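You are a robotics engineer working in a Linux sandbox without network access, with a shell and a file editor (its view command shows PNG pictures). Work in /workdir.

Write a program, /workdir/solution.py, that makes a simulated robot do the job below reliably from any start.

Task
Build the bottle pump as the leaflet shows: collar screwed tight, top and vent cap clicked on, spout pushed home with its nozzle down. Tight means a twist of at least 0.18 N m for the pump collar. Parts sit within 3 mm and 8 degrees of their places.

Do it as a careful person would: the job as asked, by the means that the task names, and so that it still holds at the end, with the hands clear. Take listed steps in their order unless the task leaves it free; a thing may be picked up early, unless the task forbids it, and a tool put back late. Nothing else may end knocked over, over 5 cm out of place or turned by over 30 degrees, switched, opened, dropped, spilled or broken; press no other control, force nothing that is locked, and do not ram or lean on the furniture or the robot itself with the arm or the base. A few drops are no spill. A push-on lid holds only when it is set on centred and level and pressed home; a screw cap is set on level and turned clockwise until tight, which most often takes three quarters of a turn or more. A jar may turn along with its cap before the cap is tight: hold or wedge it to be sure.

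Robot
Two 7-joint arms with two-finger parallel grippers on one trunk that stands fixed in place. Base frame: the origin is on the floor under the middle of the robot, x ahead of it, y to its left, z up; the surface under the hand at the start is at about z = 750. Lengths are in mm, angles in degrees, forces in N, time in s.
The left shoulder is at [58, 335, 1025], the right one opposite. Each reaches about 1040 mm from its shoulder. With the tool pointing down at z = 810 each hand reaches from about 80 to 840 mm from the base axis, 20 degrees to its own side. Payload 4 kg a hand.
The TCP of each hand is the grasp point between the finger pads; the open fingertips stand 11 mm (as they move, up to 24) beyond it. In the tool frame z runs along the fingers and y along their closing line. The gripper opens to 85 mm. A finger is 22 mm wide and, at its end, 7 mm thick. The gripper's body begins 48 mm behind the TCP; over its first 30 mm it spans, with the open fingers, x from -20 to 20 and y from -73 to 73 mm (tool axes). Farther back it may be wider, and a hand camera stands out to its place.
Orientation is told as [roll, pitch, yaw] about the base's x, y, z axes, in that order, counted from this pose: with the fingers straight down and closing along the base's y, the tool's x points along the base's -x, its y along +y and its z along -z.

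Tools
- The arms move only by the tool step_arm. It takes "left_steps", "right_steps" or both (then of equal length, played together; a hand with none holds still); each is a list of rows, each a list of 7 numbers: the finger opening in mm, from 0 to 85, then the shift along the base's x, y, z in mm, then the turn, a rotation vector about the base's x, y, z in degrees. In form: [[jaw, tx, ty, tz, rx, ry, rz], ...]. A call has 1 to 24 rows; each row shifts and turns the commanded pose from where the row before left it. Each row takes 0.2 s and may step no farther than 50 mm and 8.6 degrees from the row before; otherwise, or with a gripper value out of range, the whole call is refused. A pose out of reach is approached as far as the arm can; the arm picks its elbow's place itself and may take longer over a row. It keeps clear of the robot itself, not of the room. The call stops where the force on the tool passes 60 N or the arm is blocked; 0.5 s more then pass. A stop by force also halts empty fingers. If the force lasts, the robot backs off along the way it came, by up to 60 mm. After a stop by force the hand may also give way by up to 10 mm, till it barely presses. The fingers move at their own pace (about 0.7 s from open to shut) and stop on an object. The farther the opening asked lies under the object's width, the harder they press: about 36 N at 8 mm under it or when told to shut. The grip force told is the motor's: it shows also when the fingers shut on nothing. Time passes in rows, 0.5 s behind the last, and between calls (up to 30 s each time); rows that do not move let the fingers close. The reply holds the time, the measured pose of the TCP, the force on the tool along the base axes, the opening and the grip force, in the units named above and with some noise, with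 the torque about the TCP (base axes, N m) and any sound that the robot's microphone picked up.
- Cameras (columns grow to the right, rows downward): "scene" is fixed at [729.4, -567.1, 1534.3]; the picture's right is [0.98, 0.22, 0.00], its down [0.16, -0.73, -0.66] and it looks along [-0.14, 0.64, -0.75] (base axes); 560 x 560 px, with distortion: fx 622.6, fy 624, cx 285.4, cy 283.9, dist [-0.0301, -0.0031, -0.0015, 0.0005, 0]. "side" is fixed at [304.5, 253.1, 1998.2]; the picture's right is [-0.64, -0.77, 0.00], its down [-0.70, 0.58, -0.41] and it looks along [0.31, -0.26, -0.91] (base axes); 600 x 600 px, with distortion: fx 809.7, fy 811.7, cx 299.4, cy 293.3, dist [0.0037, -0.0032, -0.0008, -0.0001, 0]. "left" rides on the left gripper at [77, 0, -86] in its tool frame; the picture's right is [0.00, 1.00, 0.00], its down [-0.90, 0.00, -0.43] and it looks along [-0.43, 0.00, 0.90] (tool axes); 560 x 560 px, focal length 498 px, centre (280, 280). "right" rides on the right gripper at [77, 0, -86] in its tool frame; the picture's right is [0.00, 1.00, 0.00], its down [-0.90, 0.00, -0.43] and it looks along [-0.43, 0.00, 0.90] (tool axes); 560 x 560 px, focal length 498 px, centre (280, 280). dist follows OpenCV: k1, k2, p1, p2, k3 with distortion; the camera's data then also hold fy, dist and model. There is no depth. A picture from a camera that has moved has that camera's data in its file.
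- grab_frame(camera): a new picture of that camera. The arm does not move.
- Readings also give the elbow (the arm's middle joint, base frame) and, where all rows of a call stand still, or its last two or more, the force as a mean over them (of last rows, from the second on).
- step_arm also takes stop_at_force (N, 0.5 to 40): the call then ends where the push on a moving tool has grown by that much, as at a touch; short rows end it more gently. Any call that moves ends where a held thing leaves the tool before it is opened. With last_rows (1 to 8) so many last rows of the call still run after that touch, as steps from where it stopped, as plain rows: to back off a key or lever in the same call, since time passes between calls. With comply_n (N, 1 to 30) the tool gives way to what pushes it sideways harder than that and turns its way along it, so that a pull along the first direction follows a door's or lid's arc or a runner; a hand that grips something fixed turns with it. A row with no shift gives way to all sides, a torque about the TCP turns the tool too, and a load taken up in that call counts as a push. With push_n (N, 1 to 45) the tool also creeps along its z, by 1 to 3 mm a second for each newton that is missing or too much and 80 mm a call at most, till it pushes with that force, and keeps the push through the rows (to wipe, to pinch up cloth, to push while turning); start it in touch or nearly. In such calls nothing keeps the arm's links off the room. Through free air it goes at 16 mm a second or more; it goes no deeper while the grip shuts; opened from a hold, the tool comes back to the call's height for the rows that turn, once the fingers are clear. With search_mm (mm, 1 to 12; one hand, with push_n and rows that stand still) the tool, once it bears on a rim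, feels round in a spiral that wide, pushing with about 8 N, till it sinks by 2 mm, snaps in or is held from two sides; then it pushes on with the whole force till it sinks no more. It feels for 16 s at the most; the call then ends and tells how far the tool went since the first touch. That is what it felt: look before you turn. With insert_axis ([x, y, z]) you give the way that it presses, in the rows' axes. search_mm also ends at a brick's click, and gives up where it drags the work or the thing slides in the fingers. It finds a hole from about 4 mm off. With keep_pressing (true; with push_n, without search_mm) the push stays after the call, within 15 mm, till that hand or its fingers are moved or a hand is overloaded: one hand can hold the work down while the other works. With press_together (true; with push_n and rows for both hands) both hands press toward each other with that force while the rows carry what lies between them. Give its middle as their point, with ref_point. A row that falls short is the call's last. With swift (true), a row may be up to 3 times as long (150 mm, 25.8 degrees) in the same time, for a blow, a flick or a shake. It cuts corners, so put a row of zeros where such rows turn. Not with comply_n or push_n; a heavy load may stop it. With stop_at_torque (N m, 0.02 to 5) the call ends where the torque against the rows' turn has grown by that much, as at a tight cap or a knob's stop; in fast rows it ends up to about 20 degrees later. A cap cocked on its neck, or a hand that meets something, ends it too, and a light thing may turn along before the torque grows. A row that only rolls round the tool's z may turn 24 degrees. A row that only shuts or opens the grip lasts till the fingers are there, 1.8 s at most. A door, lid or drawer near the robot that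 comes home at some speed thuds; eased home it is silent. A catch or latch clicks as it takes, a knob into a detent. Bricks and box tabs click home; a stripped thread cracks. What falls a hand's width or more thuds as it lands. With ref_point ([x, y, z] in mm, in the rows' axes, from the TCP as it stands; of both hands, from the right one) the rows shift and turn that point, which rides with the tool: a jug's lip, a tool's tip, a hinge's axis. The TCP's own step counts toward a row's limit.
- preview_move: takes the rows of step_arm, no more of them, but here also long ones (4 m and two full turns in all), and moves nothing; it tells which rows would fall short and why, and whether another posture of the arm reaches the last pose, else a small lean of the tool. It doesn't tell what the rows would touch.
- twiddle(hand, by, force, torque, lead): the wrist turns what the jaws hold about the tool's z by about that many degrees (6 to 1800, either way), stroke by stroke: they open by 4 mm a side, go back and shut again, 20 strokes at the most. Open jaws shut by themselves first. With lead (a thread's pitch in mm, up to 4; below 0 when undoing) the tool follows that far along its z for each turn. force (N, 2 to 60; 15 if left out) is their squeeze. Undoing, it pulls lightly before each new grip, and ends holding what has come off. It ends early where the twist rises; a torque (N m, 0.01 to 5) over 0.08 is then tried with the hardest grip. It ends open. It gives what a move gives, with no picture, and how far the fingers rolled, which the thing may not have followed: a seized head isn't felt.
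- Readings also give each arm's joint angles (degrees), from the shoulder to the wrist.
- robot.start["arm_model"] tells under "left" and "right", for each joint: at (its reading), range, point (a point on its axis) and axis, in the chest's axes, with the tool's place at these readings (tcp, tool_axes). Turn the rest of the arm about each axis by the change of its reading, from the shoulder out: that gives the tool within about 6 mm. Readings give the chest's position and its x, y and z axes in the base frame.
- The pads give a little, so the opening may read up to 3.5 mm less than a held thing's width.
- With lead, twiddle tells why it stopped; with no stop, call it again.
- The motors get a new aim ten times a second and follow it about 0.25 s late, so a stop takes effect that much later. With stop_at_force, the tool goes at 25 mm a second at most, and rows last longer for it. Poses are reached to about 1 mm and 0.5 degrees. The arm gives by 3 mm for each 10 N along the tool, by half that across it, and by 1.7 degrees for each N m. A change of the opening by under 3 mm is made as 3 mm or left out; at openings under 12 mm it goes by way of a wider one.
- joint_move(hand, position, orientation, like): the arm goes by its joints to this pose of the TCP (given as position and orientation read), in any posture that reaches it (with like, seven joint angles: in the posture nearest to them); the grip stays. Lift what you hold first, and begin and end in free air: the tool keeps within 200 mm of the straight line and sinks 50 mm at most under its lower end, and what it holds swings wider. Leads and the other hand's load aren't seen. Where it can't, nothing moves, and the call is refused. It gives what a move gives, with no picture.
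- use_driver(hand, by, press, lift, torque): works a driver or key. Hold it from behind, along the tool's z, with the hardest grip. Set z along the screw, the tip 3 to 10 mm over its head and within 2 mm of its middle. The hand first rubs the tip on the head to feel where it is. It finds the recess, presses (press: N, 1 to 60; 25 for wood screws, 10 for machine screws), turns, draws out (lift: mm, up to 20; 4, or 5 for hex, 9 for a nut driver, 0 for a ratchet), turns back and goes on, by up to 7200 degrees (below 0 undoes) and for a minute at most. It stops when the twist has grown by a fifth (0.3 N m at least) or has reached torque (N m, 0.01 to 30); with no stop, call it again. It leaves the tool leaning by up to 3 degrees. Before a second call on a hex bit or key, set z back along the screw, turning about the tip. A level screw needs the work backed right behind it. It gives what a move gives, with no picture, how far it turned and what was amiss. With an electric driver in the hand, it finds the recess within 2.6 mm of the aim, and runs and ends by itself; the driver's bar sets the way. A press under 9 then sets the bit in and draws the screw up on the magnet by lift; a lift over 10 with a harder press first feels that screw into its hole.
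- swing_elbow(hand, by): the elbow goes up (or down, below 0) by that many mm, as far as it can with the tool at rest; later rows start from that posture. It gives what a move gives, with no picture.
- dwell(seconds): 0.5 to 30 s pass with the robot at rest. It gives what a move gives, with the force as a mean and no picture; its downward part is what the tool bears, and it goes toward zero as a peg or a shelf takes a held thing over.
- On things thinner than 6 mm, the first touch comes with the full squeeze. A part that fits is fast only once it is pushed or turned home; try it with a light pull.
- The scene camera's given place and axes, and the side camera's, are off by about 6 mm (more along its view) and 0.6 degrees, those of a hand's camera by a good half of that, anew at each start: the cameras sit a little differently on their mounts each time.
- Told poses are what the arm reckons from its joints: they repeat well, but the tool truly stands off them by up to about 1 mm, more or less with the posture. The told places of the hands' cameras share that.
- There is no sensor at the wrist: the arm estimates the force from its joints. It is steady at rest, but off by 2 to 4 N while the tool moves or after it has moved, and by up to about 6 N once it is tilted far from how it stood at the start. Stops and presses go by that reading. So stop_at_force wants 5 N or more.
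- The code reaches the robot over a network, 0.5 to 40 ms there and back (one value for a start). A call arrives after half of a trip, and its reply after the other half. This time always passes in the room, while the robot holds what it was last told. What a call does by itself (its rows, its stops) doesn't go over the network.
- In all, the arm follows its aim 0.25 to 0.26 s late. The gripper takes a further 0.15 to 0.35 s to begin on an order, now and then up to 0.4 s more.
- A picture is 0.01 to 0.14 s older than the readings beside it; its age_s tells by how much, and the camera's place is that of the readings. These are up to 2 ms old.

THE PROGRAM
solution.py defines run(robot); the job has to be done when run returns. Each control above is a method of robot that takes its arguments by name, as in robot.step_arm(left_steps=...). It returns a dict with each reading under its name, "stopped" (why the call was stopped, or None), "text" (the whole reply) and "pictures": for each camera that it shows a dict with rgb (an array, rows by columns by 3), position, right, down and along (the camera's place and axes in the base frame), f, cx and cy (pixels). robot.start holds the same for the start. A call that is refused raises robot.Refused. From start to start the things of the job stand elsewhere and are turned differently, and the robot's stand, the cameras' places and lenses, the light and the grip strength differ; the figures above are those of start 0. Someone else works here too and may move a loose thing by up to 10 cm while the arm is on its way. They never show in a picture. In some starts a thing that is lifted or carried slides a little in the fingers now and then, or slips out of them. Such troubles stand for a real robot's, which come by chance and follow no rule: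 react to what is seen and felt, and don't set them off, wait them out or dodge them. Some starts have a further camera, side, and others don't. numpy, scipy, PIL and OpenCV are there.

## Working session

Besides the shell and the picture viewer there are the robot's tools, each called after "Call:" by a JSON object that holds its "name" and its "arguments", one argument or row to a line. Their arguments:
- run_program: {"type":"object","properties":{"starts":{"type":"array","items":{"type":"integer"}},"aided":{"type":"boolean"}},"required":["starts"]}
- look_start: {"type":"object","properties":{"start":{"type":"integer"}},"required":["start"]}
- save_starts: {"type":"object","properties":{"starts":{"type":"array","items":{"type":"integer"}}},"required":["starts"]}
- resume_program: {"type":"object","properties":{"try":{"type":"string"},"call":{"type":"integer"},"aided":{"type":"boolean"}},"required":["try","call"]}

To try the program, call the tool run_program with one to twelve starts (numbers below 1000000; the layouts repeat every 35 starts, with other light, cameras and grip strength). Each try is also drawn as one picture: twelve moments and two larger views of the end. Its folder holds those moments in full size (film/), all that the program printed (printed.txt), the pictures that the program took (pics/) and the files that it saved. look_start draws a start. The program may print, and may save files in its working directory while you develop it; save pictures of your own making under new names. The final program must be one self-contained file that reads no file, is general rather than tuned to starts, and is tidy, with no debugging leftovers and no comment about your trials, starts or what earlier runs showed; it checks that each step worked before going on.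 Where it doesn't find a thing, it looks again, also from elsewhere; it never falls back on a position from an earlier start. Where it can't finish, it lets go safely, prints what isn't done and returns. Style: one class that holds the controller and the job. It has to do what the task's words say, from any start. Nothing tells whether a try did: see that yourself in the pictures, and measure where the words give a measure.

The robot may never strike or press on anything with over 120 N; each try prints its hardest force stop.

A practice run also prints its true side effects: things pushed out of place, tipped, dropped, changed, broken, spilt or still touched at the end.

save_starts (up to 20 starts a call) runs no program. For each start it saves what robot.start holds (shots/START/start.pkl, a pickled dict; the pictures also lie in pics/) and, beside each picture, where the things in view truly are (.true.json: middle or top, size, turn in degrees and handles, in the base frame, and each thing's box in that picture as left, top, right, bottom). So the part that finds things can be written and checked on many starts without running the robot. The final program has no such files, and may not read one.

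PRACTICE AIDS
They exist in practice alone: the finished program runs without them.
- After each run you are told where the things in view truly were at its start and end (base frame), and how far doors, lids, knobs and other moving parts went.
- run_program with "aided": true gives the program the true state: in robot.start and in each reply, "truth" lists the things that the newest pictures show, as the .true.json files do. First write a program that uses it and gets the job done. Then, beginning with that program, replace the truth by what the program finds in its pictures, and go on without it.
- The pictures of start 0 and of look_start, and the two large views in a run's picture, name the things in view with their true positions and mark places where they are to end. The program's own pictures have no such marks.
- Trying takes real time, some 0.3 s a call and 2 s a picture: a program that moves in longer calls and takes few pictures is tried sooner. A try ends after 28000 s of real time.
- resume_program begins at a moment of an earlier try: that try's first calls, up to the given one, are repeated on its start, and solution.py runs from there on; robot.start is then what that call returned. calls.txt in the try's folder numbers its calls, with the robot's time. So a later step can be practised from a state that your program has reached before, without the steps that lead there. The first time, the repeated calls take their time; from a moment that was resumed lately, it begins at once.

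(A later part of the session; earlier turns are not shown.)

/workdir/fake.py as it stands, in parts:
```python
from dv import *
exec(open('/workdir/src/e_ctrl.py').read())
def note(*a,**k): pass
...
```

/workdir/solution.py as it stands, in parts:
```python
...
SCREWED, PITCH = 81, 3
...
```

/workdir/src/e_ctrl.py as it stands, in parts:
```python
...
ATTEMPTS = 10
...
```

Call:
{"name": "run_program", "arguments": {
  "starts": [123,124,125,126,127,128,129,140,141,142,143,144],
  "aided": false
}}

```text
start 123: the program ran to its end; ended at 829 s after 591 calls; force stops 0; side effects: none; picture: runs/051_start123/film.png
truly, at the start (base frame, mm): pump body middle [560.0, 25.0, 801.0], turned 80.0 degrees; pump valve middle [646.0, 300.0, 771.0], turned 179.0 degrees; pump spring middle [623.0, 177.0, 775.0], turned -126.0 degrees; spring cap middle [606.0, 273.0, 763.0], turned -88.0 degrees; pump bellows middle [708.0, -44.0, 784.0], turned 117.0 degrees; pump spout middle [694.0, 239.0, 761.0], turned -8.0 degrees; vent cap middle [459.0, 281.0, 759.0], turned 176.0 degrees; pump collar middle [635.0, -147.0, 764.0], turned 48.0 degrees; pump top middle [532.0, -132.0, 767.0], turned -166.0 degrees; pump kit tray middle [617.0, 69.0, 773.0], turned -88.0 degrees
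truly, at the end (base frame, mm): pump body middle [412.0, -5.0, 796.0], turned 84.0 degrees; pump valve middle [412.0, -3.0, 844.0], turned 136.0 degrees; pump spring middle [412.0, -4.0, 848.0], turned -153.0 degrees; spring cap middle [412.0, -5.0, 870.0], turned -132.0 degrees; pump bellows middle [413.0, -3.0, 863.0], turned 98.0 degrees; pump spout middle [421.0, 76.0, 794.0], turned 84.0 degrees; vent cap middle [407.0, -47.0, 817.0], turned -79.0 degrees; pump collar middle [412.0, -3.0, 840.0], turned 21.0 degrees; pump top middle [413.0, -3.0, 896.0], turned 147.0 degrees
The pump is built.

start 124: the program ran to its end; ended at 783 s after 556 calls; force stops 0; side effects: none; picture: runs/051_start124/film.png
truly, at the start (base frame, mm): pump body middle [555.0, 127.0, 801.0], turned 13.0 degrees; pump valve middle [521.0, 432.0, 766.0], turned -143.0 degrees; pump spring middle [682.0, -33.0, 775.0], turned -90.0 degrees; spring cap middle [639.0, 205.0, 763.0], turned 131.0 degrees; pump bellows middle [577.0, 37.0, 784.0], turned -8.0 degrees; pump spout middle [715.0, 360.0, 761.0], turned -65.0 degrees; vent cap middle [623.0, 391.0, 764.0], turned -118.0 degrees; pump collar middle [681.0, 138.0, 764.0], turned 178.0 degrees; pump top middle [531.0, -44.0, 767.0], turned -92.0 degrees; pump kit tray middle [597.0, 154.0, 773.0], turned -92.0 degrees; pump leaflet middle [868.0, 160.0, 883.0], turned -90.0 degrees
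truly, at the end (base frame, mm): pump body middle [372.0, -2.0, 796.0], turned 82.0 degrees; pump valve middle [372.0, -1.0, 844.0], turned 151.0 degrees; pump spring middle [372.0, 0.0, 848.0], turned -113.0 degrees; spring cap middle [372.0, -1.0, 870.0], turned 83.0 degrees; pump bellows middle [372.0, 0.0, 863.0], turned -27.0 degrees; pump spout middle [383.0, 79.0, 794.0], turned 82.0 degrees; vent cap middle [366.0, -44.0, 817.0], turned -115.0 degrees; pump collar middle [372.0, 0.0, 840.0], turned 133.0 degrees; pump top middle [372.0, 0.0, 896.0], turned -90.0 degrees; pump kit tray middle [597.0, 154.0, 773.0], turned -92.0 degrees
The pump is built.

start 125: the program ran to its end; ended at 784 s after 576 calls; force stops 0; side effects: none; picture: runs/051_start125/film.png
truly, at the start (base frame, mm): pump body middle [560.0, 68.0, 801.0], turned -52.0 degrees; pump valve middle [583.0, 238.0, 771.0], turned -16.0 degrees; pump spring middle [694.0, 215.0, 775.0], turned -1.0 degrees; spring cap middle [694.0, 277.0, 763.0], turned 138.0 degrees; pump bellows middle [719.0, 91.0, 784.0], turned -138.0 degrees; pump spout middle [739.0, 209.0, 781.0], turned -100.0 degrees; vent cap middle [559.0, 165.0, 764.0], turned -82.0 degrees; pump collar middle [664.0, -148.0, 764.0], turned -100.0 degrees; pump top middle [587.0, -62.0, 767.0], turned -123.0 degrees; pump kit tray middle [641.0, 64.0, 773.0], turned -100.0 degrees
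truly, at the end (base frame, mm): pump body middle [412.0, 0.0, 796.0], turned 83.0 degrees; pump valve middle [412.0, 1.0, 844.0], turned -49.0 degrees; pump spring middle [412.0, 0.0, 848.0], turned -37.0 degrees; spring cap middle [412.0, 0.0, 870.0], turned 110.0 degrees; pump bellows middle [412.0, 1.0, 863.0], turned -165.0 degrees; pump spout middle [422.0, 80.0, 794.0], turned 83.0 degrees; vent cap middle [406.0, -42.0, 817.0], turned 12.0 degrees; pump collar middle [412.0, 1.0, 840.0], turned -90.0 degrees; pump top middle [412.0, 1.0, 896.0], turned -139.0 degrees
The pump is built.

start 126: the program ran to its end; ended at 913 s after 641 calls; force stops 0; side effects: none; picture: runs/051_start126/film.png
truly, at the start (base frame, mm): pump body middle [526.0, 164.0, 801.0], turned 4.0 degrees; pump valve middle [623.0, 385.0, 766.0], turned 30.0 degrees; pump spring middle [647.0, 228.0, 775.0], turned -134.0 degrees; spring cap middle [645.0, 170.0, 763.0], turned -104.0 degrees; pump bellows middle [666.0, 109.0, 784.0], turned -75.0 degrees; pump spout middle [739.0, 118.0, 759.0], turned 98.0 degrees; vent cap middle [482.0, 257.0, 764.0], turned -18.0 degrees; pump collar middle [614.0, -30.0, 764.0], turned 92.0 degrees; pump top middle [502.0, 49.0, 767.0], turned -96.0 degrees; pump kit tray middle [588.0, 110.0, 773.0], turned -90.0 degrees
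truly, at the end (base frame, mm): pump body middle [373.0, 4.0, 796.0], turned 84.0 degrees; pump valve middle [373.0, 6.0, 844.0], turned -16.0 degrees; pump spring middle [373.0, 6.0, 848.0], turned 113.0 degrees; spring cap middle [373.0, 6.0, 870.0], turned -101.0 degrees; pump bellows middle [373.0, 6.0, 863.0], turned -113.0 degrees; pump spout middle [380.0, 85.0, 794.0], turned 85.0 degrees; vent cap middle [368.0, -38.0, 817.0], turned 75.0 degrees; pump collar middle [373.0, 6.0, 840.0], turned 66.0 degrees; pump top middle [373.0, 6.0, 896.0], turned -127.0 degrees; pump kit tray middle [588.0, 110.0, 773.0], turned -90.0 degrees
The pump is built.

start 127: the program ran to its end; ended at 806 s after 564 calls; force stops 0; side effects: none; picture: runs/051_start127/film.png
truly, at the start (base frame, mm): pump body middle [562.0, 57.0, 801.0], turned -16.0 degrees; pump valve middle [454.0, 129.0, 766.0], turned 143.0 degrees; pump spring middle [729.0, 120.0, 770.0], turned 174.0 degrees; spring cap middle [736.0, 272.0, 758.0], turned -19.0 degrees; pump bellows middle [574.0, 214.0, 784.0], turned -56.0 degrees; pump spout middle [538.0, 352.0, 764.0], turned 27.0 degrees; vent cap middle [483.0, 327.0, 764.0], turned 47.0 degrees; pump collar middle [648.0, -45.0, 764.0], turned -90.0 degrees; pump top middle [559.0, -40.0, 767.0], turned -81.0 degrees; pump kit tray middle [588.0, 160.0, 773.0], turned -90.0 degrees
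truly, at the end (base frame, mm): pump body middle [366.0, -1.0, 796.0], turned 82.0 degrees; pump valve middle [366.0, 1.0, 844.0], turned 124.0 degrees; pump spring middle [366.0, 1.0, 848.0], turned 136.0 degrees; spring cap middle [366.0, 1.0, 870.0], turned -67.0 degrees; pump bellows middle [366.0, 1.0, 863.0], turned -94.0 degrees; pump spout middle [378.0, 80.0, 794.0], turned 82.0 degrees; vent cap middle [360.0, -43.0, 817.0], turned 160.0 degrees; pump collar middle [367.0, 1.0, 840.0], turned -120.0 degrees; pump top middle [366.0, 1.0, 896.0], turned -101.0 degrees; pump kit tray middle [588.0, 160.0, 773.0], turned -90.0 degrees
The pump is built.

start 128: the program ran to its end; ended at 882 s after 602 calls; force stops 0; side effects: none; picture: runs/051_start128/film.png
truly, at the start (base frame, mm): pump body middle [608.0, -86.0, 801.0], turned 75.0 degrees; pump valve middle [651.0, 234.0, 771.0], turned -22.0 degrees; pump spring middle [715.0, 54.0, 775.0], turned 144.0 degrees; spring cap middle [833.0, 164.0, 758.0], turned -105.0 degrees; pump bellows middle [712.0, -35.0, 784.0], turned 51.0 degrees; pump spout middle [637.0, 198.0, 764.0], turned 3.0 degrees; vent cap middle [580.0, 155.0, 764.0], turned -56.0 degrees; pump collar middle [736.0, -188.0, 764.0], turned 101.0 degrees; pump top middle [628.0, -215.0, 767.0], turned -91.0 degrees; pump kit tray middle [688.0, 10.0, 773.0], turned -90.0 degrees
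truly, at the end (base frame, mm): pump body middle [430.0, -1.0, 796.0], turned 82.0 degrees; pump valve middle [430.0, 1.0, 844.0], turned -49.0 degrees; pump spring middle [430.0, 1.0, 848.0], turned 126.0 degrees; spring cap middle [429.0, 1.0, 870.0], turned -131.0 degrees; pump bellows middle [430.0, 1.0, 863.0], turned 33.0 degrees; pump spout middle [441.0, 80.0, 794.0], turned 83.0 degrees; vent cap middle [424.0, -43.0, 817.0], turned 104.0 degrees; pump collar middle [430.0, 1.0, 840.0], turned 111.0 degrees; pump top middle [430.0, 1.0, 896.0], turned -128.0 degrees
The pump is built.

start 129: the program ran to its end; ended at 818 s after 596 calls; force stops 0; side effects: none; picture: runs/051_start129/film.png
truly, at the start (base frame, mm): pump body middle [591.0, -28.0, 801.0], turned 86.0 degrees; pump valve middle [576.0, 196.0, 771.0], turned -69.0 degrees; pump spring middle [647.0, 64.0, 775.0], turned -34.0 degrees; spring cap middle [785.0, 57.0, 758.0], turned -36.0 degrees; pump bellows middle [708.0, -40.0, 784.0], turned -90.0 degrees; pump spout middle [709.0, 170.0, 767.0], turned 14.0 degrees; vent cap middle [576.0, 94.0, 764.0], turned -141.0 degrees; pump collar middle [675.0, -131.0, 764.0], turned -89.0 degrees; pump top middle [550.0, -145.0, 767.0], turned 172.0 degrees; pump kit tray middle [638.0, 60.0, 773.0], turned -90.0 degrees
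truly, at the end (base frame, mm): pump body middle [435.0, 0.0, 796.0], turned 83.0 degrees; pump valve middle [435.0, 2.0, 844.0], turned -93.0 degrees; pump spring middle [436.0, 1.0, 848.0], turned -46.0 degrees; spring cap middle [436.0, 1.0, 870.0], turned -33.0 degrees; pump bellows middle [435.0, 2.0, 863.0], turned -103.0 degrees; pump spout middle [444.0, 81.0, 794.0], turned 83.0 degrees; vent cap middle [430.0, -42.0, 817.0], turned -27.0 degrees; pump collar middle [435.0, 2.0, 840.0], turned -76.0 degrees; pump top middle [435.0, 2.0, 896.0], turned 148.0 degrees
The pump is built.

start 140: the program ran to its end; ended at 834 s after 599 calls; force stops 0; side effects: none; picture: runs/051_start140/film.png
truly, at the start (base frame, mm): pump body middle [630.0, -94.0, 801.0], turned 100.0 degrees; pump valve middle [666.0, 177.0, 771.0], turned 101.0 degrees; pump spring middle [715.0, 18.0, 775.0], turned -2.0 degrees; spring cap middle [827.0, 109.0, 758.0], turned 88.0 degrees; pump bellows middle [670.0, 110.0, 784.0], turned 15.0 degrees; pump spout middle [694.0, -22.0, 764.0], turned -10.0 degrees; vent cap middle [661.0, 4.0, 764.0], turned 154.0 degrees; pump collar middle [748.0, -195.0, 764.0], turned -90.0 degrees; pump top middle [628.0, -190.0, 767.0], turned -90.0 degrees
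truly, at the end (base frame, mm): pump body middle [433.0, 0.0, 796.0], turned 81.0 degrees; pump valve middle [432.0, 1.0, 844.0], turned 83.0 degrees; pump spring middle [433.0, 1.0, 848.0], turned -20.0 degrees; spring cap middle [433.0, 1.0, 870.0], turned 47.0 degrees; pump bellows middle [432.0, 1.0, 863.0], turned -12.0 degrees; pump spout middle [446.0, 80.0, 794.0], turned 81.0 degrees; vent cap middle [426.0, -42.0, 817.0], turned -43.0 degrees; pump collar middle [433.0, 1.0, 840.0], turned -83.0 degrees; pump top middle [432.0, 1.0, 896.0], turned -62.0 degrees
The pump is built.

start 141: the program ran to its end; ended at 800 s after 581 calls; force stops 0; side effects: none; picture: runs/051_start141/film.png
truly, at the start (base frame, mm): pump body middle [512.0, 103.0, 801.0], turned 173.0 degrees; pump valve middle [531.0, 298.0, 771.0], turned 5.0 degrees; pump spring middle [675.0, 125.0, 775.0], turned 82.0 degrees; spring cap middle [573.0, 222.0, 763.0], turned -107.0 degrees; pump bellows middle [680.0, 61.0, 784.0], turned -152.0 degrees; pump spout middle [658.0, 220.0, 781.0], turned -90.0 degrees; vent cap middle [584.0, 293.0, 764.0], turned -133.0 degrees; pump collar middle [636.0, -99.0, 764.0], turned 97.0 degrees; pump top middle [560.0, -53.0, 767.0], turned 99.0 degrees; pump kit tray middle [588.0, 60.0, 773.0], turned -90.0 degrees
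truly, at the end (base frame, mm): pump body middle [371.0, 0.0, 796.0], turned 81.0 degrees; pump valve middle [371.0, 1.0, 844.0], turned -45.0 degrees; pump spring middle [370.0, 1.0, 848.0], turned 59.0 degrees; spring cap middle [370.0, 1.0, 870.0], turned -146.0 degrees; pump bellows middle [371.0, 1.0, 863.0], turned -170.0 degrees; pump spout middle [383.0, 80.0, 794.0], turned 82.0 degrees; vent cap middle [364.0, -42.0, 817.0], turned 9.0 degrees; pump collar middle [371.0, 1.0, 840.0], turned 114.0 degrees; pump top middle [371.0, 1.0, 896.0], turned 79.0 degrees
The pump is built.

start 142: the program ran to its end; ended at 808 s after 569 calls; force stops 0; side effects: none; picture: runs/051_start142/film.png
truly, at the start (base frame, mm): pump body middle [581.0, -53.0, 801.0], turned 49.0 degrees; pump valve middle [594.0, 113.0, 771.0], turned -25.0 degrees; pump spring middle [726.0, 16.0, 775.0], turned -93.0 degrees; spring cap middle [690.0, 230.0, 763.0], turned 156.0 degrees; pump bellows middle [669.0, 155.0, 784.0], turned -62.0 degrees; pump spout middle [791.0, 235.0, 760.0], turned -117.0 degrees; vent cap middle [506.0, 49.0, 759.0], turned -20.0 degrees; pump collar middle [697.0, -213.0, 764.0], turned -163.0 degrees; pump top middle [565.0, -173.0, 767.0], turned -47.0 degrees; pump kit tray middle [662.0, 10.0, 773.0], turned -92.0 degrees
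truly, at the end (base frame, mm): pump body middle [435.0, -2.0, 796.0], turned 82.0 degrees; pump valve middle [435.0, 0.0, 844.0], turned -40.0 degrees; pump spring middle [436.0, -1.0, 848.0], turned -106.0 degrees; spring cap middle [435.0, 0.0, 870.0], turned 60.0 degrees; pump bellows middle [435.0, 0.0, 863.0], turned -90.0 degrees; pump spout middle [446.0, 79.0, 794.0], turned 82.0 degrees; vent cap middle [429.0, -44.0, 817.0], turned 93.0 degrees; pump collar middle [435.0, 0.0, 840.0], turned 169.0 degrees; pump top middle [435.0, 0.0, 896.0], turned -85.0 degrees
The pump is built.

start 143: the program ran to its end; ended at 868 s after 621 calls; force stops 0; side effects: none; picture: runs/051_start143/film.png
truly, at the start (base frame, mm): pump body middle [551.0, 54.0, 801.0], turned -166.0 degrees; pump valve middle [454.0, 202.0, 766.0], turned -110.0 degrees; pump spring middle [644.0, 43.0, 775.0], turned 157.0 degrees; spring cap middle [731.0, 90.0, 758.0], turned -44.0 degrees; pump bellows middle [658.0, -40.0, 784.0], turned -90.0 degrees; pump spout middle [689.0, 169.0, 768.0], turned 172.0 degrees; vent cap middle [459.0, -25.0, 759.0], turned -69.0 degrees; pump collar middle [634.0, -124.0, 764.0], turned 87.0 degrees; pump top middle [507.0, -105.0, 767.0], turned -87.0 degrees; pump kit tray middle [588.0, 60.0, 773.0], turned -90.0 degrees
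truly, at the end (base frame, mm): pump body middle [378.0, -1.0, 796.0], turned 82.0 degrees; pump valve middle [378.0, 1.0, 844.0], turned -143.0 degrees; pump spring middle [379.0, 1.0, 848.0], turned 141.0 degrees; spring cap middle [379.0, 1.0, 870.0], turned -85.0 degrees; pump bellows middle [378.0, 1.0, 863.0], turned -89.0 degrees; pump spout middle [389.0, 80.0, 794.0], turned 82.0 degrees; vent cap middle [372.0, -43.0, 817.0], turned 14.0 degrees; pump collar middle [378.0, 1.0, 840.0], turned 108.0 degrees; pump top middle [378.0, 1.0, 896.0], turned -104.0 degrees
The pump is built.

start 144: the program ran to its end; ended at 797 s after 568 calls; force stops 0; side effects: none; picture: runs/051_start144/film.png
truly, at the start (base frame, mm): pump body middle [632.0, 34.0, 801.0], turned -5.0 degrees; pump valve middle [643.0, 333.0, 766.0], turned 9.0 degrees; pump spring middle [690.0, 177.0, 775.0], turned -112.0 degrees; spring cap middle [764.0, 103.0, 763.0], turned -115.0 degrees; pump bellows middle [775.0, -19.0, 784.0], turned 49.0 degrees; pump spout middle [789.0, 275.0, 770.0], turned -98.0 degrees; vent cap middle [646.0, 268.0, 764.0], turned 21.0 degrees; pump collar middle [751.0, -112.0, 764.0], turned 34.0 degrees; pump top middle [636.0, -101.0, 767.0], turned -55.0 degrees; pump kit tray middle [696.0, 28.0, 773.0], turned -81.0 degrees
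truly, at the end (base frame, mm): pump body middle [430.0, 0.0, 796.0], turned 82.0 degrees; pump valve middle [430.0, 1.0, 844.0], turned -35.0 degrees; pump spring middle [430.0, 0.0, 848.0], turned -137.0 degrees; spring cap middle [430.0, 1.0, 870.0], turned -136.0 degrees; pump bellows middle [430.0, 1.0, 863.0], turned 33.0 degrees; pump spout middle [441.0, 80.0, 794.0], turned 82.0 degrees; vent cap middle [424.0, -42.0, 817.0], turned 12.0 degrees; pump collar middle [430.0, 1.0, 840.0], turned 43.0 degrees; pump top middle [430.0, 1.0, 896.0], turned -64.0 degrees
The pump is built.
```

View /workdir/runs/051_start126/film.png

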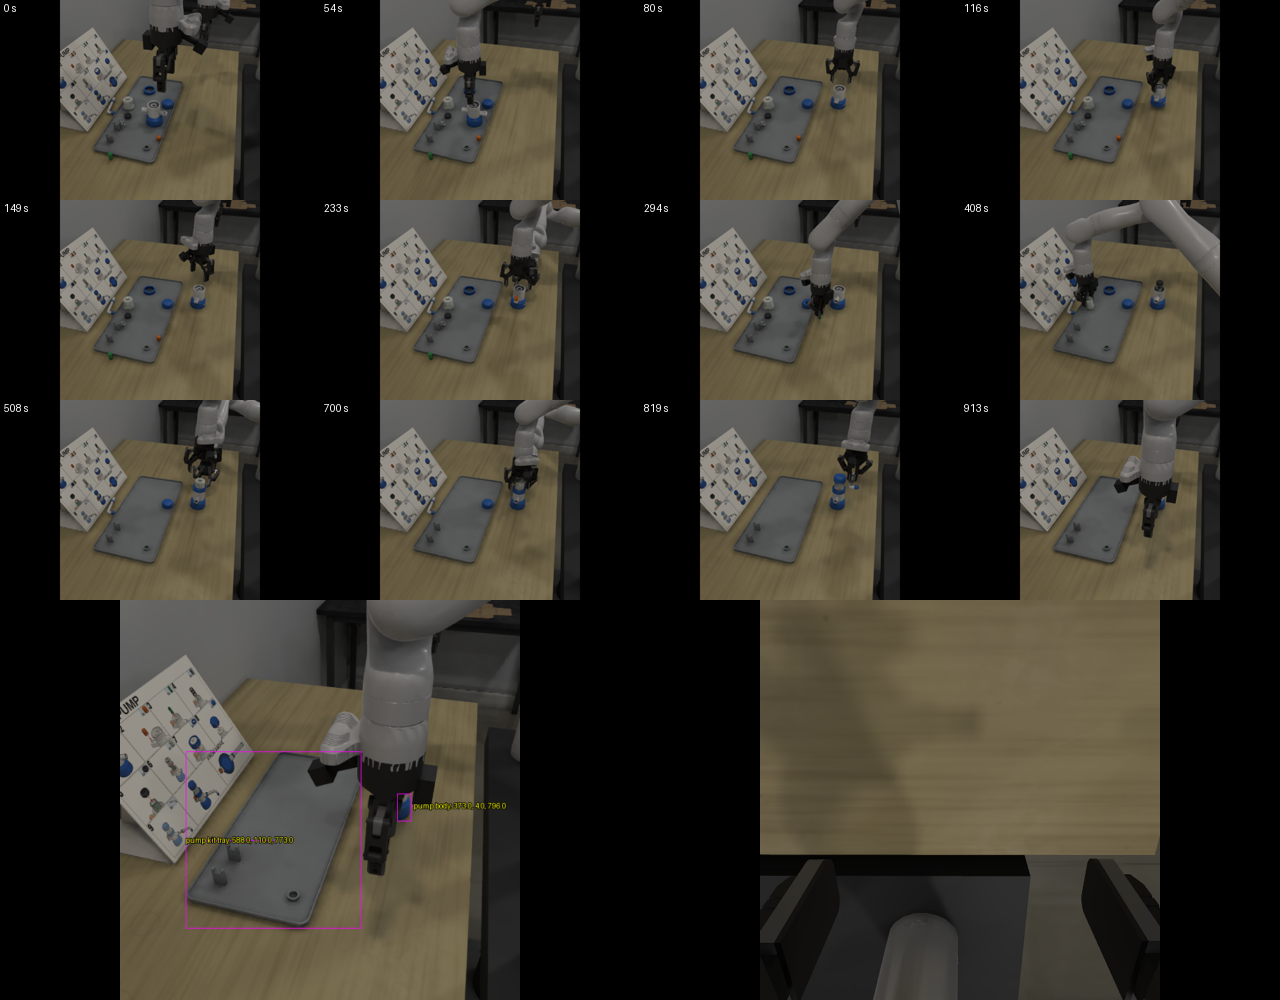

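```bash
cd /workdir && ls runs/051_start126 && head -c 2500 runs/051_start126/calls.txt && echo ... && grep -n 'torque' runs/051_start126/calls.txt | cut -c1-300 | tail -8; cat runs/051_start126/printed.txt
```

```text
calls.txt
film
film.png
pics
printed.txt
solution.py
1 1.3 s step_arm
2 2.0 s step_arm
3 9.0 s joint_move
4 9.7 s step_arm
5 10.4 s step_arm
6 17.8 s joint_move
7 17.8 s preview_move
8 21.3 s step_arm
9 22.0 s step_arm
10 22.1 s grab_frame
11 22.1 s preview_move
12 23.6 s step_arm
13 24.4 s step_arm
14 24.4 s grab_frame
15 24.5 s preview_move
16 26.0 s step_arm
17 26.7 s step_arm
18 26.7 s grab_frame
19 26.8 s preview_move
20 28.3 s step_arm
21 29.0 s step_arm
22 29.1 s grab_frame
23 29.1 s preview_move
24 30.6 s step_arm
25 31.4 s step_arm
26 31.4 s grab_frame
27 48.8 s preview_move
28 48.9 s preview_move
29 52.8 s step_arm
30 53.5 s step_arm
31 53.5 s grab_frame
32 54.4 s preview_move
33 55.6 s step_arm
34 56.3 s step_arm
35 56.3 s grab_frame
36 59.9 s preview_move
37 60.0 s preview_move
38 61.4 s step_arm
39 62.1 s step_arm
40 62.9 s step_arm
41 63.6 s step_arm
42 64.3 s step_arm
43 66.0 s step_arm
44 67.8 s step_arm
45 68.8 s step_arm
46 68.9 s preview_move
47 69.0 s preview_move
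48 74.3 s step_arm
49 75.4 s step_arm
50 77.2 s step_arm
51 78.3 s step_arm
52 79.2 s step_arm
53 79.6 s preview_move
54 79.6 s preview_move
55 81.1 s step_arm
56 81.8 s step_arm
57 81.9 s grab_frame
58 83.4 s preview_move
59 84.5 s step_arm
60 85.3 s step_arm
61 85.3 s grab_frame
62 87.1 s preview_move
63 89.4 s step_arm
64 90.1 s step_arm
65 90.1 s grab_frame
66 90.2 s preview_move
67 91.7 s step_arm
68 92.5 s step_arm
69 92.5 s grab_frame
70 97.9 s preview_move
71 97.9 s preview_move
72 100.2 s step_arm
73 101.0 s step_arm
74 101.0 s grab_frame
75 102.5 s preview_move
76 103.7 s step_arm
77 104.4 s step_arm
78 104.4 s grab_frame
79 107.9 s preview_move
80 107.9 s preview_move
81 108.9 s step_arm
82 109.6 s step_arm
83 111.3 s step_arm
84 113.1 s step_arm
85 114.0 s step_arm
86 114.2 s preview_move
87 114.2 s preview_move
88 116.2 s step_arm
89 117.9 s step_arm
90 119.0 s step_arm
91 119.9 s step_arm
92 120.2 s preview_move
93 120.3 s preview_move
94 121.6 s step_arm
95 122.3 s step_arm
96 122.3 s grab_frame
97 123.5 s preview_move
98 124.6 s step_arm
99 125.3 s step_arm
100 125.4 s grab_frame
101 128.1 s preview_move
102 130.2 s step_arm
103 131.0 s step_arm
104 131.0 s grab_frame
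105 131.1 s preview_move
106 134.6 s step_arm
107 135.3 s step_arm
108 135.3 s grab_frame
109 135.4 s preview_move
110 138.7 s step_arm
111 139.4 s step_arm
112 139.5 s grab_frame
113 139.5 s preview_move
114 141.4 s step_arm
115 142.2 s step_arm
116 142.2 s grab_frame
117 149.3 s preview_move
118 152.8 s step_arm
119 152.9 s preview_move
120 156.2 ...
The pump is built.
```

```bash
cd /workdir && grep -n -B3 -A6 'felt.min() > 0.25' src/e_ctrl.py && grep -n -A8 'except self.troubles as trouble' src/e_ctrl.py
```

```text
773-                felt = (self.twists() - slack) * [1, -1]
774-                turned = (first - bearing(-self.tool(hand)[:3, 0]) + 30) % 360 - 30
775-                note("stroke", round(turned), bool(stopped), felt.round(2), "h %.1f" % height, truth="collar")
776:                if felt.min() > 0.25 and felt.mean() > 0.35 and height < SCREWED + 4:
777-                    self.fitted["collar"][2, 3] = SCREWED
778-                    self.let_go(hand, 70)
779-                    return self.check_collar()
780-                if turned > 115 or not stopped:
781-                    break
782-            self.fitted["collar"][2, 3] = max(height - PITCH * turned / 360, SCREWED)
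918:            except self.troubles as trouble:
919-                note("TROUBLE", trouble, picture=True)
920-                self.unlucky, self.choice = self.unlucky + self.choice, []
921-                if attempt == ATTEMPTS - 1:
922-                    raise
923-
924-    def build(self):
925-        steps = [("survey the table", self.survey),
926-                 ("stand the body between the arms", self.stand_body, TOWARD_RIGHT),
--
943:            except self.troubles as trouble:
944-                print(f"Stopped because {trouble}. Not done: {'; '.join(title for title, *_ in steps[k:])}.")
945-                break
946-        else:
947-            print("The pump is built.")
948-        self.withdraw()
949-        if self.load:
950-            with suppress(*self.troubles):
951-                self.set_down()
```

```bash
cd /workdir && python3 - <<'EOF'
p='/workdir/src/e_ctrl.py'; s=open(p).read()
a='''height < SCREWED + 4:
                    self.fitted["collar"][2, 3] = SCREWED
'''
assert s.count(a)==1
s=s.replace(a,'''height < SCREWED + 4:
                    print(f"The collar bears a twist of {felt.min():.2f} N m.")
                    self.fitted["collar"][2, 3] = SCREWED
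''')
a='''                if attempt == ATTEMPTS - 1:
                    raise
'''
assert s.count(a)==1
s=s.replace(a,a+'''                print(f"Trying again because {trouble}.")
''')
open(p,'w').write(s)
EOF
python3 final.py && python3 -m py_compile solution.py && grep -n 'print(' solution.py && md5sum solution.py && cp solution.py final_candidate.py
```

```text
unused attrs set()
1780 lines; longest [126, 126, 127, 127, 128, 128, 128, 128, 128, 128, 129, 130] over 130: 0
1591:                    print(f"The collar bears a twist of {felt.min():.2f} N m.")
1734:                print(f"Trying again because {trouble}.")
1755:                print(f"Stopped because {trouble}. Not done: {'; '.join(title for title, *_ in steps[k:])}.")
1758:            print("The pump is built.")
57bdb34c946694750f8915216abc4066  solution.py
```

Call:
{"name": "run_program", "arguments": {
  "starts": [145,146,147,148,149,150,151,152,153,154,155,156],
  "aided": false
}}

```text
start 145: the program ran to its end; ended at 804 s after 552 calls; force stops 0; side effects: none; picture: runs/052_start145/film.png
truly, at the start (base frame, mm): pump body middle [642.0, 77.0, 801.0], turned -24.0 degrees; pump valve middle [630.0, 243.0, 771.0], turned 80.0 degrees; pump spring middle [847.0, 188.0, 770.0], turned 74.0 degrees; spring cap middle [681.0, 229.0, 763.0], turned -60.0 degrees; pump bellows middle [757.0, 109.0, 784.0], turned 171.0 degrees; pump spout middle [758.0, 270.0, 781.0], turned -90.0 degrees; vent cap middle [581.0, 182.0, 764.0], turned -137.0 degrees; pump collar middle [719.0, -66.0, 764.0], turned 155.0 degrees; pump top middle [609.0, -119.0, 767.0], turned -32.0 degrees; pump kit tray middle [688.0, 110.0, 773.0], turned -90.0 degrees
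truly, at the end (base frame, mm): pump body middle [431.0, -2.0, 796.0], turned 82.0 degrees; pump valve middle [431.0, -1.0, 844.0], turned 46.0 degrees; pump spring middle [431.0, -1.0, 848.0], turned 33.0 degrees; spring cap middle [432.0, -1.0, 870.0], turned -119.0 degrees; pump bellows middle [431.0, -1.0, 863.0], turned 136.0 degrees; pump spout middle [442.0, 78.0, 794.0], turned 82.0 degrees; vent cap middle [425.0, -44.0, 817.0], turned -36.0 degrees; pump collar middle [431.0, -1.0, 840.0], turned 157.0 degrees; pump top middle [431.0, -1.0, 896.0], turned -28.0 degrees
The collar bears a twist of 0.52 N m.
The pump is built.

start 146: the program ran to its end; ended at 886 s after 638 calls; force stops 0; side effects: none; picture: runs/052_start146/film.png
truly, at the start (base frame, mm): pump body middle [544.0, -17.0, 801.0], turned -166.0 degrees; pump valve middle [662.0, 275.0, 771.0], turned 56.0 degrees; pump spring middle [676.0, 213.0, 775.0], turned -157.0 degrees; spring cap middle [607.0, 210.0, 763.0], turned -72.0 degrees; pump bellows middle [598.0, -103.0, 784.0], turned -88.0 degrees; pump spout middle [659.0, 89.0, 769.0], turned -50.0 degrees; vent cap middle [521.0, 55.0, 764.0], turned 69.0 degrees; pump collar middle [658.0, -182.0, 764.0], turned 21.0 degrees; pump top middle [552.0, -181.0, 767.0], turned -46.0 degrees; pump kit tray middle [579.0, 29.0, 773.0], turned -90.0 degrees
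truly, at the end (base frame, mm): pump body middle [372.0, -2.0, 796.0], turned 83.0 degrees; pump valve middle [372.0, -1.0, 844.0], turned 5.0 degrees; pump spring middle [372.0, -1.0, 848.0], turned 167.0 degrees; spring cap middle [372.0, -2.0, 870.0], turned -78.0 degrees; pump bellows middle [372.0, -1.0, 863.0], turned -88.0 degrees; pump spout middle [381.0, 79.0, 794.0], turned 83.0 degrees; vent cap middle [367.0, -44.0, 817.0], turned -176.0 degrees; pump collar middle [372.0, 0.0, 840.0], turned 48.0 degrees; pump top middle [372.0, -1.0, 896.0], turned -11.0 degrees
Trying again because the body has left the fingers.
The collar bears a twist of 0.70 N m.
The pump is built.

start 147: the program ran to its end; ended at 867 s after 608 calls; force stops 0; side effects: none; picture: runs/052_start147/film.png
truly, at the start (base frame, mm): pump body middle [551.0, 71.0, 801.0], turned -95.0 degrees; pump valve middle [567.0, 145.0, 771.0], turned 47.0 degrees; pump spring middle [595.0, 224.0, 775.0], turned -136.0 degrees; spring cap middle [685.0, 62.0, 764.0], turned -132.0 degrees; pump bellows middle [656.0, 1.0, 784.0], turned 80.0 degrees; pump spout middle [636.0, 189.0, 764.0], turned -27.0 degrees; vent cap middle [506.0, 363.0, 759.0], turned 43.0 degrees; pump collar middle [606.0, -78.0, 764.0], turned -38.0 degrees; pump top middle [513.0, -28.0, 767.0], turned 109.0 degrees; pump kit tray middle [581.0, 67.0, 773.0], turned -95.0 degrees
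truly, at the end (base frame, mm): pump body middle [351.0, -3.0, 796.0], turned 84.0 degrees; pump valve middle [351.0, -2.0, 844.0], turned 13.0 degrees; pump spring middle [351.0, -1.0, 848.0], turned -110.0 degrees; spring cap middle [352.0, -2.0, 870.0], turned -98.0 degrees; pump bellows middle [351.0, -1.0, 863.0], turned 57.0 degrees; pump spout middle [360.0, 78.0, 794.0], turned 84.0 degrees; vent cap middle [346.0, -45.0, 817.0], turned 89.0 degrees; pump collar middle [351.0, -2.0, 840.0], turned -69.0 degrees; pump top middle [351.0, -1.0, 896.0], turned 103.0 degrees
Trying again because the vent cap has left the fingers.
The collar bears a twist of 0.48 N m.
The pump is built.

start 148: the program ran to its end; ended at 800 s after 579 calls; force stops 0; side effects: none; picture: runs/052_start148/film.png
truly, at the start (base frame, mm): pump body middle [622.0, 118.0, 801.0], turned -71.0 degrees; pump valve middle [659.0, 298.0, 771.0], turned 169.0 degrees; pump spring middle [709.0, 383.0, 775.0], turned -150.0 degrees; spring cap middle [792.0, 194.0, 764.0], turned 137.0 degrees; pump bellows middle [726.0, 178.0, 784.0], turned 110.0 degrees; pump spout middle [809.0, 287.0, 761.0], turned -64.0 degrees; vent cap middle [660.0, 248.0, 764.0], turned 177.0 degrees; pump collar middle [770.0, -47.0, 764.0], turned 127.0 degrees; pump top middle [650.0, -40.0, 767.0], turned -94.0 degrees; pump kit tray middle [688.0, 160.0, 773.0], turned -90.0 degrees
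truly, at the end (base frame, mm): pump body middle [431.0, 0.0, 796.0], turned 84.0 degrees; pump valve middle [431.0, 2.0, 844.0], turned 126.0 degrees; pump spring middle [432.0, 3.0, 848.0], turned 163.0 degrees; spring cap middle [431.0, 3.0, 870.0], turned 81.0 degrees; pump bellows middle [432.0, 2.0, 863.0], turned 85.0 degrees; pump spout middle [439.0, 81.0, 794.0], turned 84.0 degrees; vent cap middle [427.0, -42.0, 817.0], turned -80.0 degrees; pump collar middle [431.0, 2.0, 840.0], turned 130.0 degrees; pump top middle [432.0, 2.0, 896.0], turned -109.0 degrees
The collar bears a twist of 0.47 N m.
The pump is built.

start 149: the program ran to its end; ended at 970 s after 706 calls; force stops 0; side effects: none; picture: runs/052_start149/film.png
truly, at the start (base frame, mm): pump body middle [617.0, 4.0, 801.0], turned -19.0 degrees; pump valve middle [635.0, 197.0, 771.0], turned -62.0 degrees; pump spring middle [679.0, -95.0, 775.0], turned 17.0 degrees; spring cap middle [836.0, 159.0, 758.0], turned -40.0 degrees; pump bellows middle [736.0, 37.0, 784.0], turned 56.0 degrees; pump spout middle [754.0, 163.0, 781.0], turned -89.0 degrees; vent cap middle [615.0, 93.0, 764.0], turned -126.0 degrees; pump collar middle [710.0, -196.0, 764.0], turned 28.0 degrees; pump top middle [603.0, -138.0, 767.0], turned 52.0 degrees
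truly, at the end (base frame, mm): pump body middle [432.0, 0.0, 796.0], turned 83.0 degrees; pump valve middle [432.0, 2.0, 844.0], turned -115.0 degrees; pump spring middle [432.0, 2.0, 848.0], turned 47.0 degrees; spring cap middle [432.0, 2.0, 870.0], turned -86.0 degrees; pump bellows middle [432.0, 2.0, 863.0], turned 9.0 degrees; pump spout middle [442.0, 81.0, 794.0], turned 83.0 degrees; vent cap middle [427.0, -42.0, 817.0], turned -20.0 degrees; pump collar middle [432.0, 2.0, 840.0], turned 42.0 degrees; pump top middle [432.0, 2.0, 896.0], turned 72.0 degrees
Trying again because the valve has left the fingers.
Trying again because the bellows has left the fingers.
The collar bears a twist of 0.33 N m.
The pump is built.

start 150: the program ran to its end; ended at 945 s after 669 calls; force stops 0; side effects: none; picture: runs/052_start150/film.png
truly, at the start (base frame, mm): pump body middle [608.0, 108.0, 801.0], turned -111.0 degrees; pump valve middle [504.0, 183.0, 766.0], turned -15.0 degrees; pump spring middle [790.0, 200.0, 770.0], turned 44.0 degrees; spring cap middle [720.0, 241.0, 763.0], turned 37.0 degrees; pump bellows middle [706.0, -75.0, 784.0], turned -111.0 degrees; pump spout middle [704.0, 138.0, 764.0], turned -87.0 degrees; vent cap middle [503.0, -12.0, 759.0], turned 50.0 degrees; pump collar middle [620.0, -55.0, 764.0], turned 19.0 degrees; pump top middle [727.0, -166.0, 767.0], turned 137.0 degrees; pump kit tray middle [638.0, 60.0, 773.0], turned -90.0 degrees
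truly, at the end (base frame, mm): pump body middle [433.0, 2.0, 796.0], turned 85.0 degrees; pump valve middle [433.0, 3.0, 844.0], turned -41.0 degrees; pump spring middle [433.0, 4.0, 848.0], turned 11.0 degrees; spring cap middle [434.0, 4.0, 870.0], turned 59.0 degrees; pump bellows middle [433.0, 4.0, 863.0], turned -90.0 degrees; pump spout middle [440.0, 83.0, 794.0], turned 85.0 degrees; vent cap middle [429.0, -41.0, 817.0], turned -170.0 degrees; pump collar middle [433.0, 3.0, 840.0], turned -6.0 degrees; pump top middle [433.0, 4.0, 896.0], turned -149.0 degrees
Trying again because the body does not stand as it was set down.
The collar bears a twist of 0.34 N m.
Trying again because the spout has left the fingers.
The pump is built.

start 151: the program ran to its end; ended at 771 s after 554 calls; force stops 0; side effects: none; picture: runs/052_start151/film.png
truly, at the start (base frame, mm): pump body middle [559.0, -41.0, 801.0], turned 104.0 degrees; pump valve middle [605.0, 207.0, 771.0], turned 87.0 degrees; pump spring middle [631.0, 54.0, 775.0], turned -90.0 degrees; spring cap middle [789.0, 5.0, 758.0], turned 161.0 degrees; pump bellows middle [712.0, 19.0, 784.0], turned -180.0 degrees; pump spout middle [708.0, 120.0, 781.0], turned -90.0 degrees; vent cap middle [538.0, -131.0, 764.0], turned 164.0 degrees; pump collar middle [703.0, -192.0, 764.0], turned 67.0 degrees; pump top middle [575.0, -205.0, 767.0], turned -13.0 degrees; pump kit tray middle [638.0, -40.0, 773.0], turned -90.0 degrees
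truly, at the end (base frame, mm): pump body middle [436.0, -1.0, 796.0], turned 84.0 degrees; pump valve middle [437.0, 0.0, 844.0], turned 54.0 degrees; pump spring middle [438.0, 0.0, 848.0], turned -106.0 degrees; spring cap middle [438.0, 0.0, 870.0], turned 156.0 degrees; pump bellows middle [437.0, 1.0, 863.0], turned 165.0 degrees; pump spout middle [445.0, 80.0, 794.0], turned 84.0 degrees; vent cap middle [432.0, -43.0, 817.0], turned -109.0 degrees; pump collar middle [437.0, 1.0, 840.0], turned 79.0 degrees; pump top middle [437.0, 1.0, 896.0], turned 12.0 degrees
The collar bears a twist of 0.65 N m.
The pump is built.

start 152: the program ran to its end; ended at 1154 s after 794 calls; force stops 0; side effects: none; picture: runs/052_start152/film.png
truly, at the start (base frame, mm): pump body middle [579.0, 130.0, 801.0], turned 82.0 degrees; pump valve middle [554.0, 230.0, 771.0], turned -13.0 degrees; pump spring middle [695.0, 145.0, 775.0], turned 74.0 degrees; spring cap middle [692.0, 228.0, 763.0], turned -154.0 degrees; pump bellows middle [662.0, 37.0, 784.0], turned -161.0 degrees; pump spout middle [787.0, 133.0, 759.0], turned -110.0 degrees; vent cap middle [535.0, 30.0, 764.0], turned 165.0 degrees; pump collar middle [677.0, -49.0, 764.0], turned -95.0 degrees; pump top middle [582.0, 20.0, 767.0], turned -97.0 degrees
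truly, at the end (base frame, mm): pump body middle [413.0, -6.0, 796.0], turned 83.0 degrees; pump valve middle [413.0, -4.0, 844.0], turned 33.0 degrees; pump spring middle [413.0, -4.0, 848.0], turned 37.0 degrees; spring cap middle [414.0, -5.0, 870.0], turned 179.0 degrees; pump bellows middle [413.0, -4.0, 863.0], turned 179.0 degrees; pump spout middle [423.0, 75.0, 794.0], turned 83.0 degrees; vent cap middle [408.0, -48.0, 817.0], turned -104.0 degrees; pump collar middle [413.0, -4.0, 840.0], turned -94.0 degrees; pump top middle [413.0, -4.0, 896.0], turned -171.0 degrees; pump kit tray middle [637.0, 161.0, 773.0], turned -95.0 degrees
Trying again because the vent cap has shifted in the fingers.
Trying again because the valve has left the fingers.
The collar bears a twist of 0.52 N m.
Trying again because the top has left the fingers.
The pump is built.

start 153: the program ran to its end; ended at 879 s after 620 calls; force stops 0; side effects: none; picture: runs/052_start153/film.png
truly, at the start (base frame, mm): pump body middle [584.0, -33.0, 801.0], turned -173.0 degrees; pump valve middle [543.0, 142.0, 771.0], turned -2.0 degrees; pump spring middle [782.0, -13.0, 770.0], turned 79.0 degrees; spring cap middle [633.0, 165.0, 763.0], turned -90.0 degrees; pump bellows middle [694.0, -39.0, 784.0], turned 101.0 degrees; pump spout middle [694.0, 103.0, 764.0], turned 175.0 degrees; vent cap middle [504.0, 186.0, 759.0], turned -118.0 degrees; pump collar middle [653.0, -245.0, 764.0], turned 134.0 degrees; pump top middle [573.0, -141.0, 767.0], turned -44.0 degrees; pump kit tray middle [638.0, -40.0, 773.0], turned -90.0 degrees
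truly, at the end (base frame, mm): pump body middle [434.0, 1.0, 796.0], turned 83.0 degrees; pump valve middle [434.0, 3.0, 844.0], turned -36.0 degrees; pump spring middle [434.0, 2.0, 848.0], turned 62.0 degrees; spring cap middle [434.0, 3.0, 870.0], turned -125.0 degrees; pump bellows middle [435.0, 2.0, 863.0], turned 114.0 degrees; pump spout middle [444.0, 82.0, 794.0], turned 83.0 degrees; vent cap middle [429.0, -41.0, 817.0], turned -29.0 degrees; pump collar middle [434.0, 3.0, 840.0], turned 145.0 degrees; pump top middle [435.0, 2.0, 896.0], turned -40.0 degrees
Trying again because the body does not stand as it was set down.
The collar bears a twist of 0.66 N m.
The pump is built.

start 154: the program ran to its end; ended at 1914 s after 1454 calls; force stops 0; side effects: pump spout on the floor; picture: runs/052_start154/film.png
truly, at the start (base frame, mm): pump body middle [562.0, 203.0, 801.0], turned 29.0 degrees; pump valve middle [601.0, 315.0, 771.0], turned 1.0 degrees; pump spring middle [651.0, 299.0, 775.0], turned 149.0 degrees; spring cap middle [760.0, 244.0, 761.0], turned -44.0 degrees; pump bellows middle [672.0, 52.0, 784.0], turned 77.0 degrees; pump spout middle [774.0, 123.0, 759.0], turned -106.0 degrees; vent cap middle [578.0, 369.0, 764.0], turned 134.0 degrees; pump collar middle [682.0, -32.0, 764.0], turned -91.0 degrees; pump top middle [553.0, 89.0, 767.0], turned -88.0 degrees; pump kit tray middle [626.0, 174.0, 773.0], turned -91.0 degrees
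truly, at the end (base frame, mm): pump body middle [429.0, 19.0, 796.0], turned 90.0 degrees; pump valve middle [428.0, 21.0, 844.0], turned -46.0 degrees; pump spring middle [429.0, 22.0, 848.0], turned 91.0 degrees; spring cap middle [429.0, 22.0, 870.0], turned -52.0 degrees; pump bellows middle [428.0, 21.0, 863.0], turned 63.0 degrees; pump spout middle [365.0, -216.0, 9.0], turned 95.0 degrees; vent cap middle [428.0, -23.0, 817.0], turned -108.0 degrees; pump collar middle [429.0, 21.0, 840.0], turned -91.0 degrees; pump top middle [428.0, 21.0, 896.0], turned -99.0 degrees; pump kit tray middle [626.0, 174.0, 773.0], turned -91.0 degrees
The collar bears a twist of 0.61 N m.
Trying again because the pump is not where it stood.
Trying again because the spout has left the fingers.
Trying again because the spout is nowhere to be seen.
Trying again because the spout is nowhere to be seen.
Trying again because the spout is nowhere to be seen.
Trying again because the spout is nowhere to be seen.
Trying again because the spout is nowhere to be seen.
Trying again because the spout is nowhere to be seen.
Trying again because the spout is nowhere to be seen.
Trying again because the spout is nowhere to be seen.
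Stopped because the spout is nowhere to be seen. Not done: push the spout home, nozzle down.

start 155: the program ran to its end; ended at 905 s after 644 calls; force stops 0; side effects: none; picture: runs/052_start155/film.png
truly, at the start (base frame, mm): pump body middle [567.0, 152.0, 801.0], turned -93.0 degrees; pump valve middle [624.0, 419.0, 771.0], turned 156.0 degrees; pump spring middle [655.0, 303.0, 775.0], turned -157.0 degrees; spring cap middle [640.0, 365.0, 763.0], turned 175.0 degrees; pump bellows middle [657.0, 77.0, 784.0], turned 124.0 degrees; pump spout middle [809.0, 302.0, 759.0], turned -113.0 degrees; vent cap middle [566.0, 342.0, 764.0], turned 83.0 degrees; pump collar middle [706.0, 188.0, 764.0], turned -26.0 degrees; pump top middle [595.0, -34.0, 767.0], turned -60.0 degrees; pump kit tray middle [640.0, 190.0, 773.0], turned -90.0 degrees
truly, at the end (base frame, mm): pump body middle [430.0, 0.0, 796.0], turned 84.0 degrees; pump valve middle [431.0, 1.0, 844.0], turned 100.0 degrees; pump spring middle [431.0, 1.0, 848.0], turned 164.0 degrees; spring cap middle [430.0, 2.0, 870.0], turned 158.0 degrees; pump bellows middle [431.0, 1.0, 863.0], turned 106.0 degrees; pump spout middle [439.0, 80.0, 794.0], turned 84.0 degrees; vent cap middle [426.0, -43.0, 817.0], turned 167.0 degrees; pump collar middle [430.0, 1.0, 840.0], turned -47.0 degrees; pump top middle [431.0, 1.0, 896.0], turned -46.0 degrees; pump kit tray middle [640.0, 190.0, 773.0], turned -90.0 degrees
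Trying again because the body does not stand as it was set down.
Trying again because the collar has left the fingers.
The collar bears a twist of 0.76 N m.
Trying again because the spout has left the fingers.
The pump is built.

start 156: the program ran to its end; ended at 769 s after 546 calls; force stops 0; side effects: none; picture: runs/052_start156/film.png
truly, at the start (base frame, mm): pump body middle [607.0, -98.0, 801.0], turned -101.0 degrees; pump valve middle [599.0, 53.0, 771.0], turned 46.0 degrees; pump spring middle [788.0, -68.0, 770.0], turned 123.0 degrees; spring cap middle [667.0, 5.0, 763.0], turned -176.0 degrees; pump bellows middle [708.0, -123.0, 784.0], turned -173.0 degrees; pump spout middle [690.0, 91.0, 781.0], turned -87.0 degrees; vent cap middle [528.0, -90.0, 764.0], turned 104.0 degrees; pump collar middle [689.0, -207.0, 764.0], turned -148.0 degrees; pump top middle [584.0, -208.0, 767.0], turned -178.0 degrees; pump kit tray middle [627.0, -72.0, 773.0], turned -87.0 degrees
truly, at the end (base frame, mm): pump body middle [413.0, -2.0, 796.0], turned 85.0 degrees; pump valve middle [413.0, 0.0, 844.0], turned 33.0 degrees; pump spring middle [413.0, -1.0, 848.0], turned 145.0 degrees; spring cap middle [413.0, -1.0, 870.0], turned -174.0 degrees; pump bellows middle [414.0, 0.0, 863.0], turned -149.0 degrees; pump spout middle [420.0, 79.0, 794.0], turned 85.0 degrees; vent cap middle [409.0, -44.0, 817.0], turned -162.0 degrees; pump collar middle [413.0, 0.0, 840.0], turned -130.0 degrees; pump top middle [414.0, 0.0, 896.0], turned -152.0 degrees
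The collar bears a twist of 0.53 N m.
The pump is built.
```

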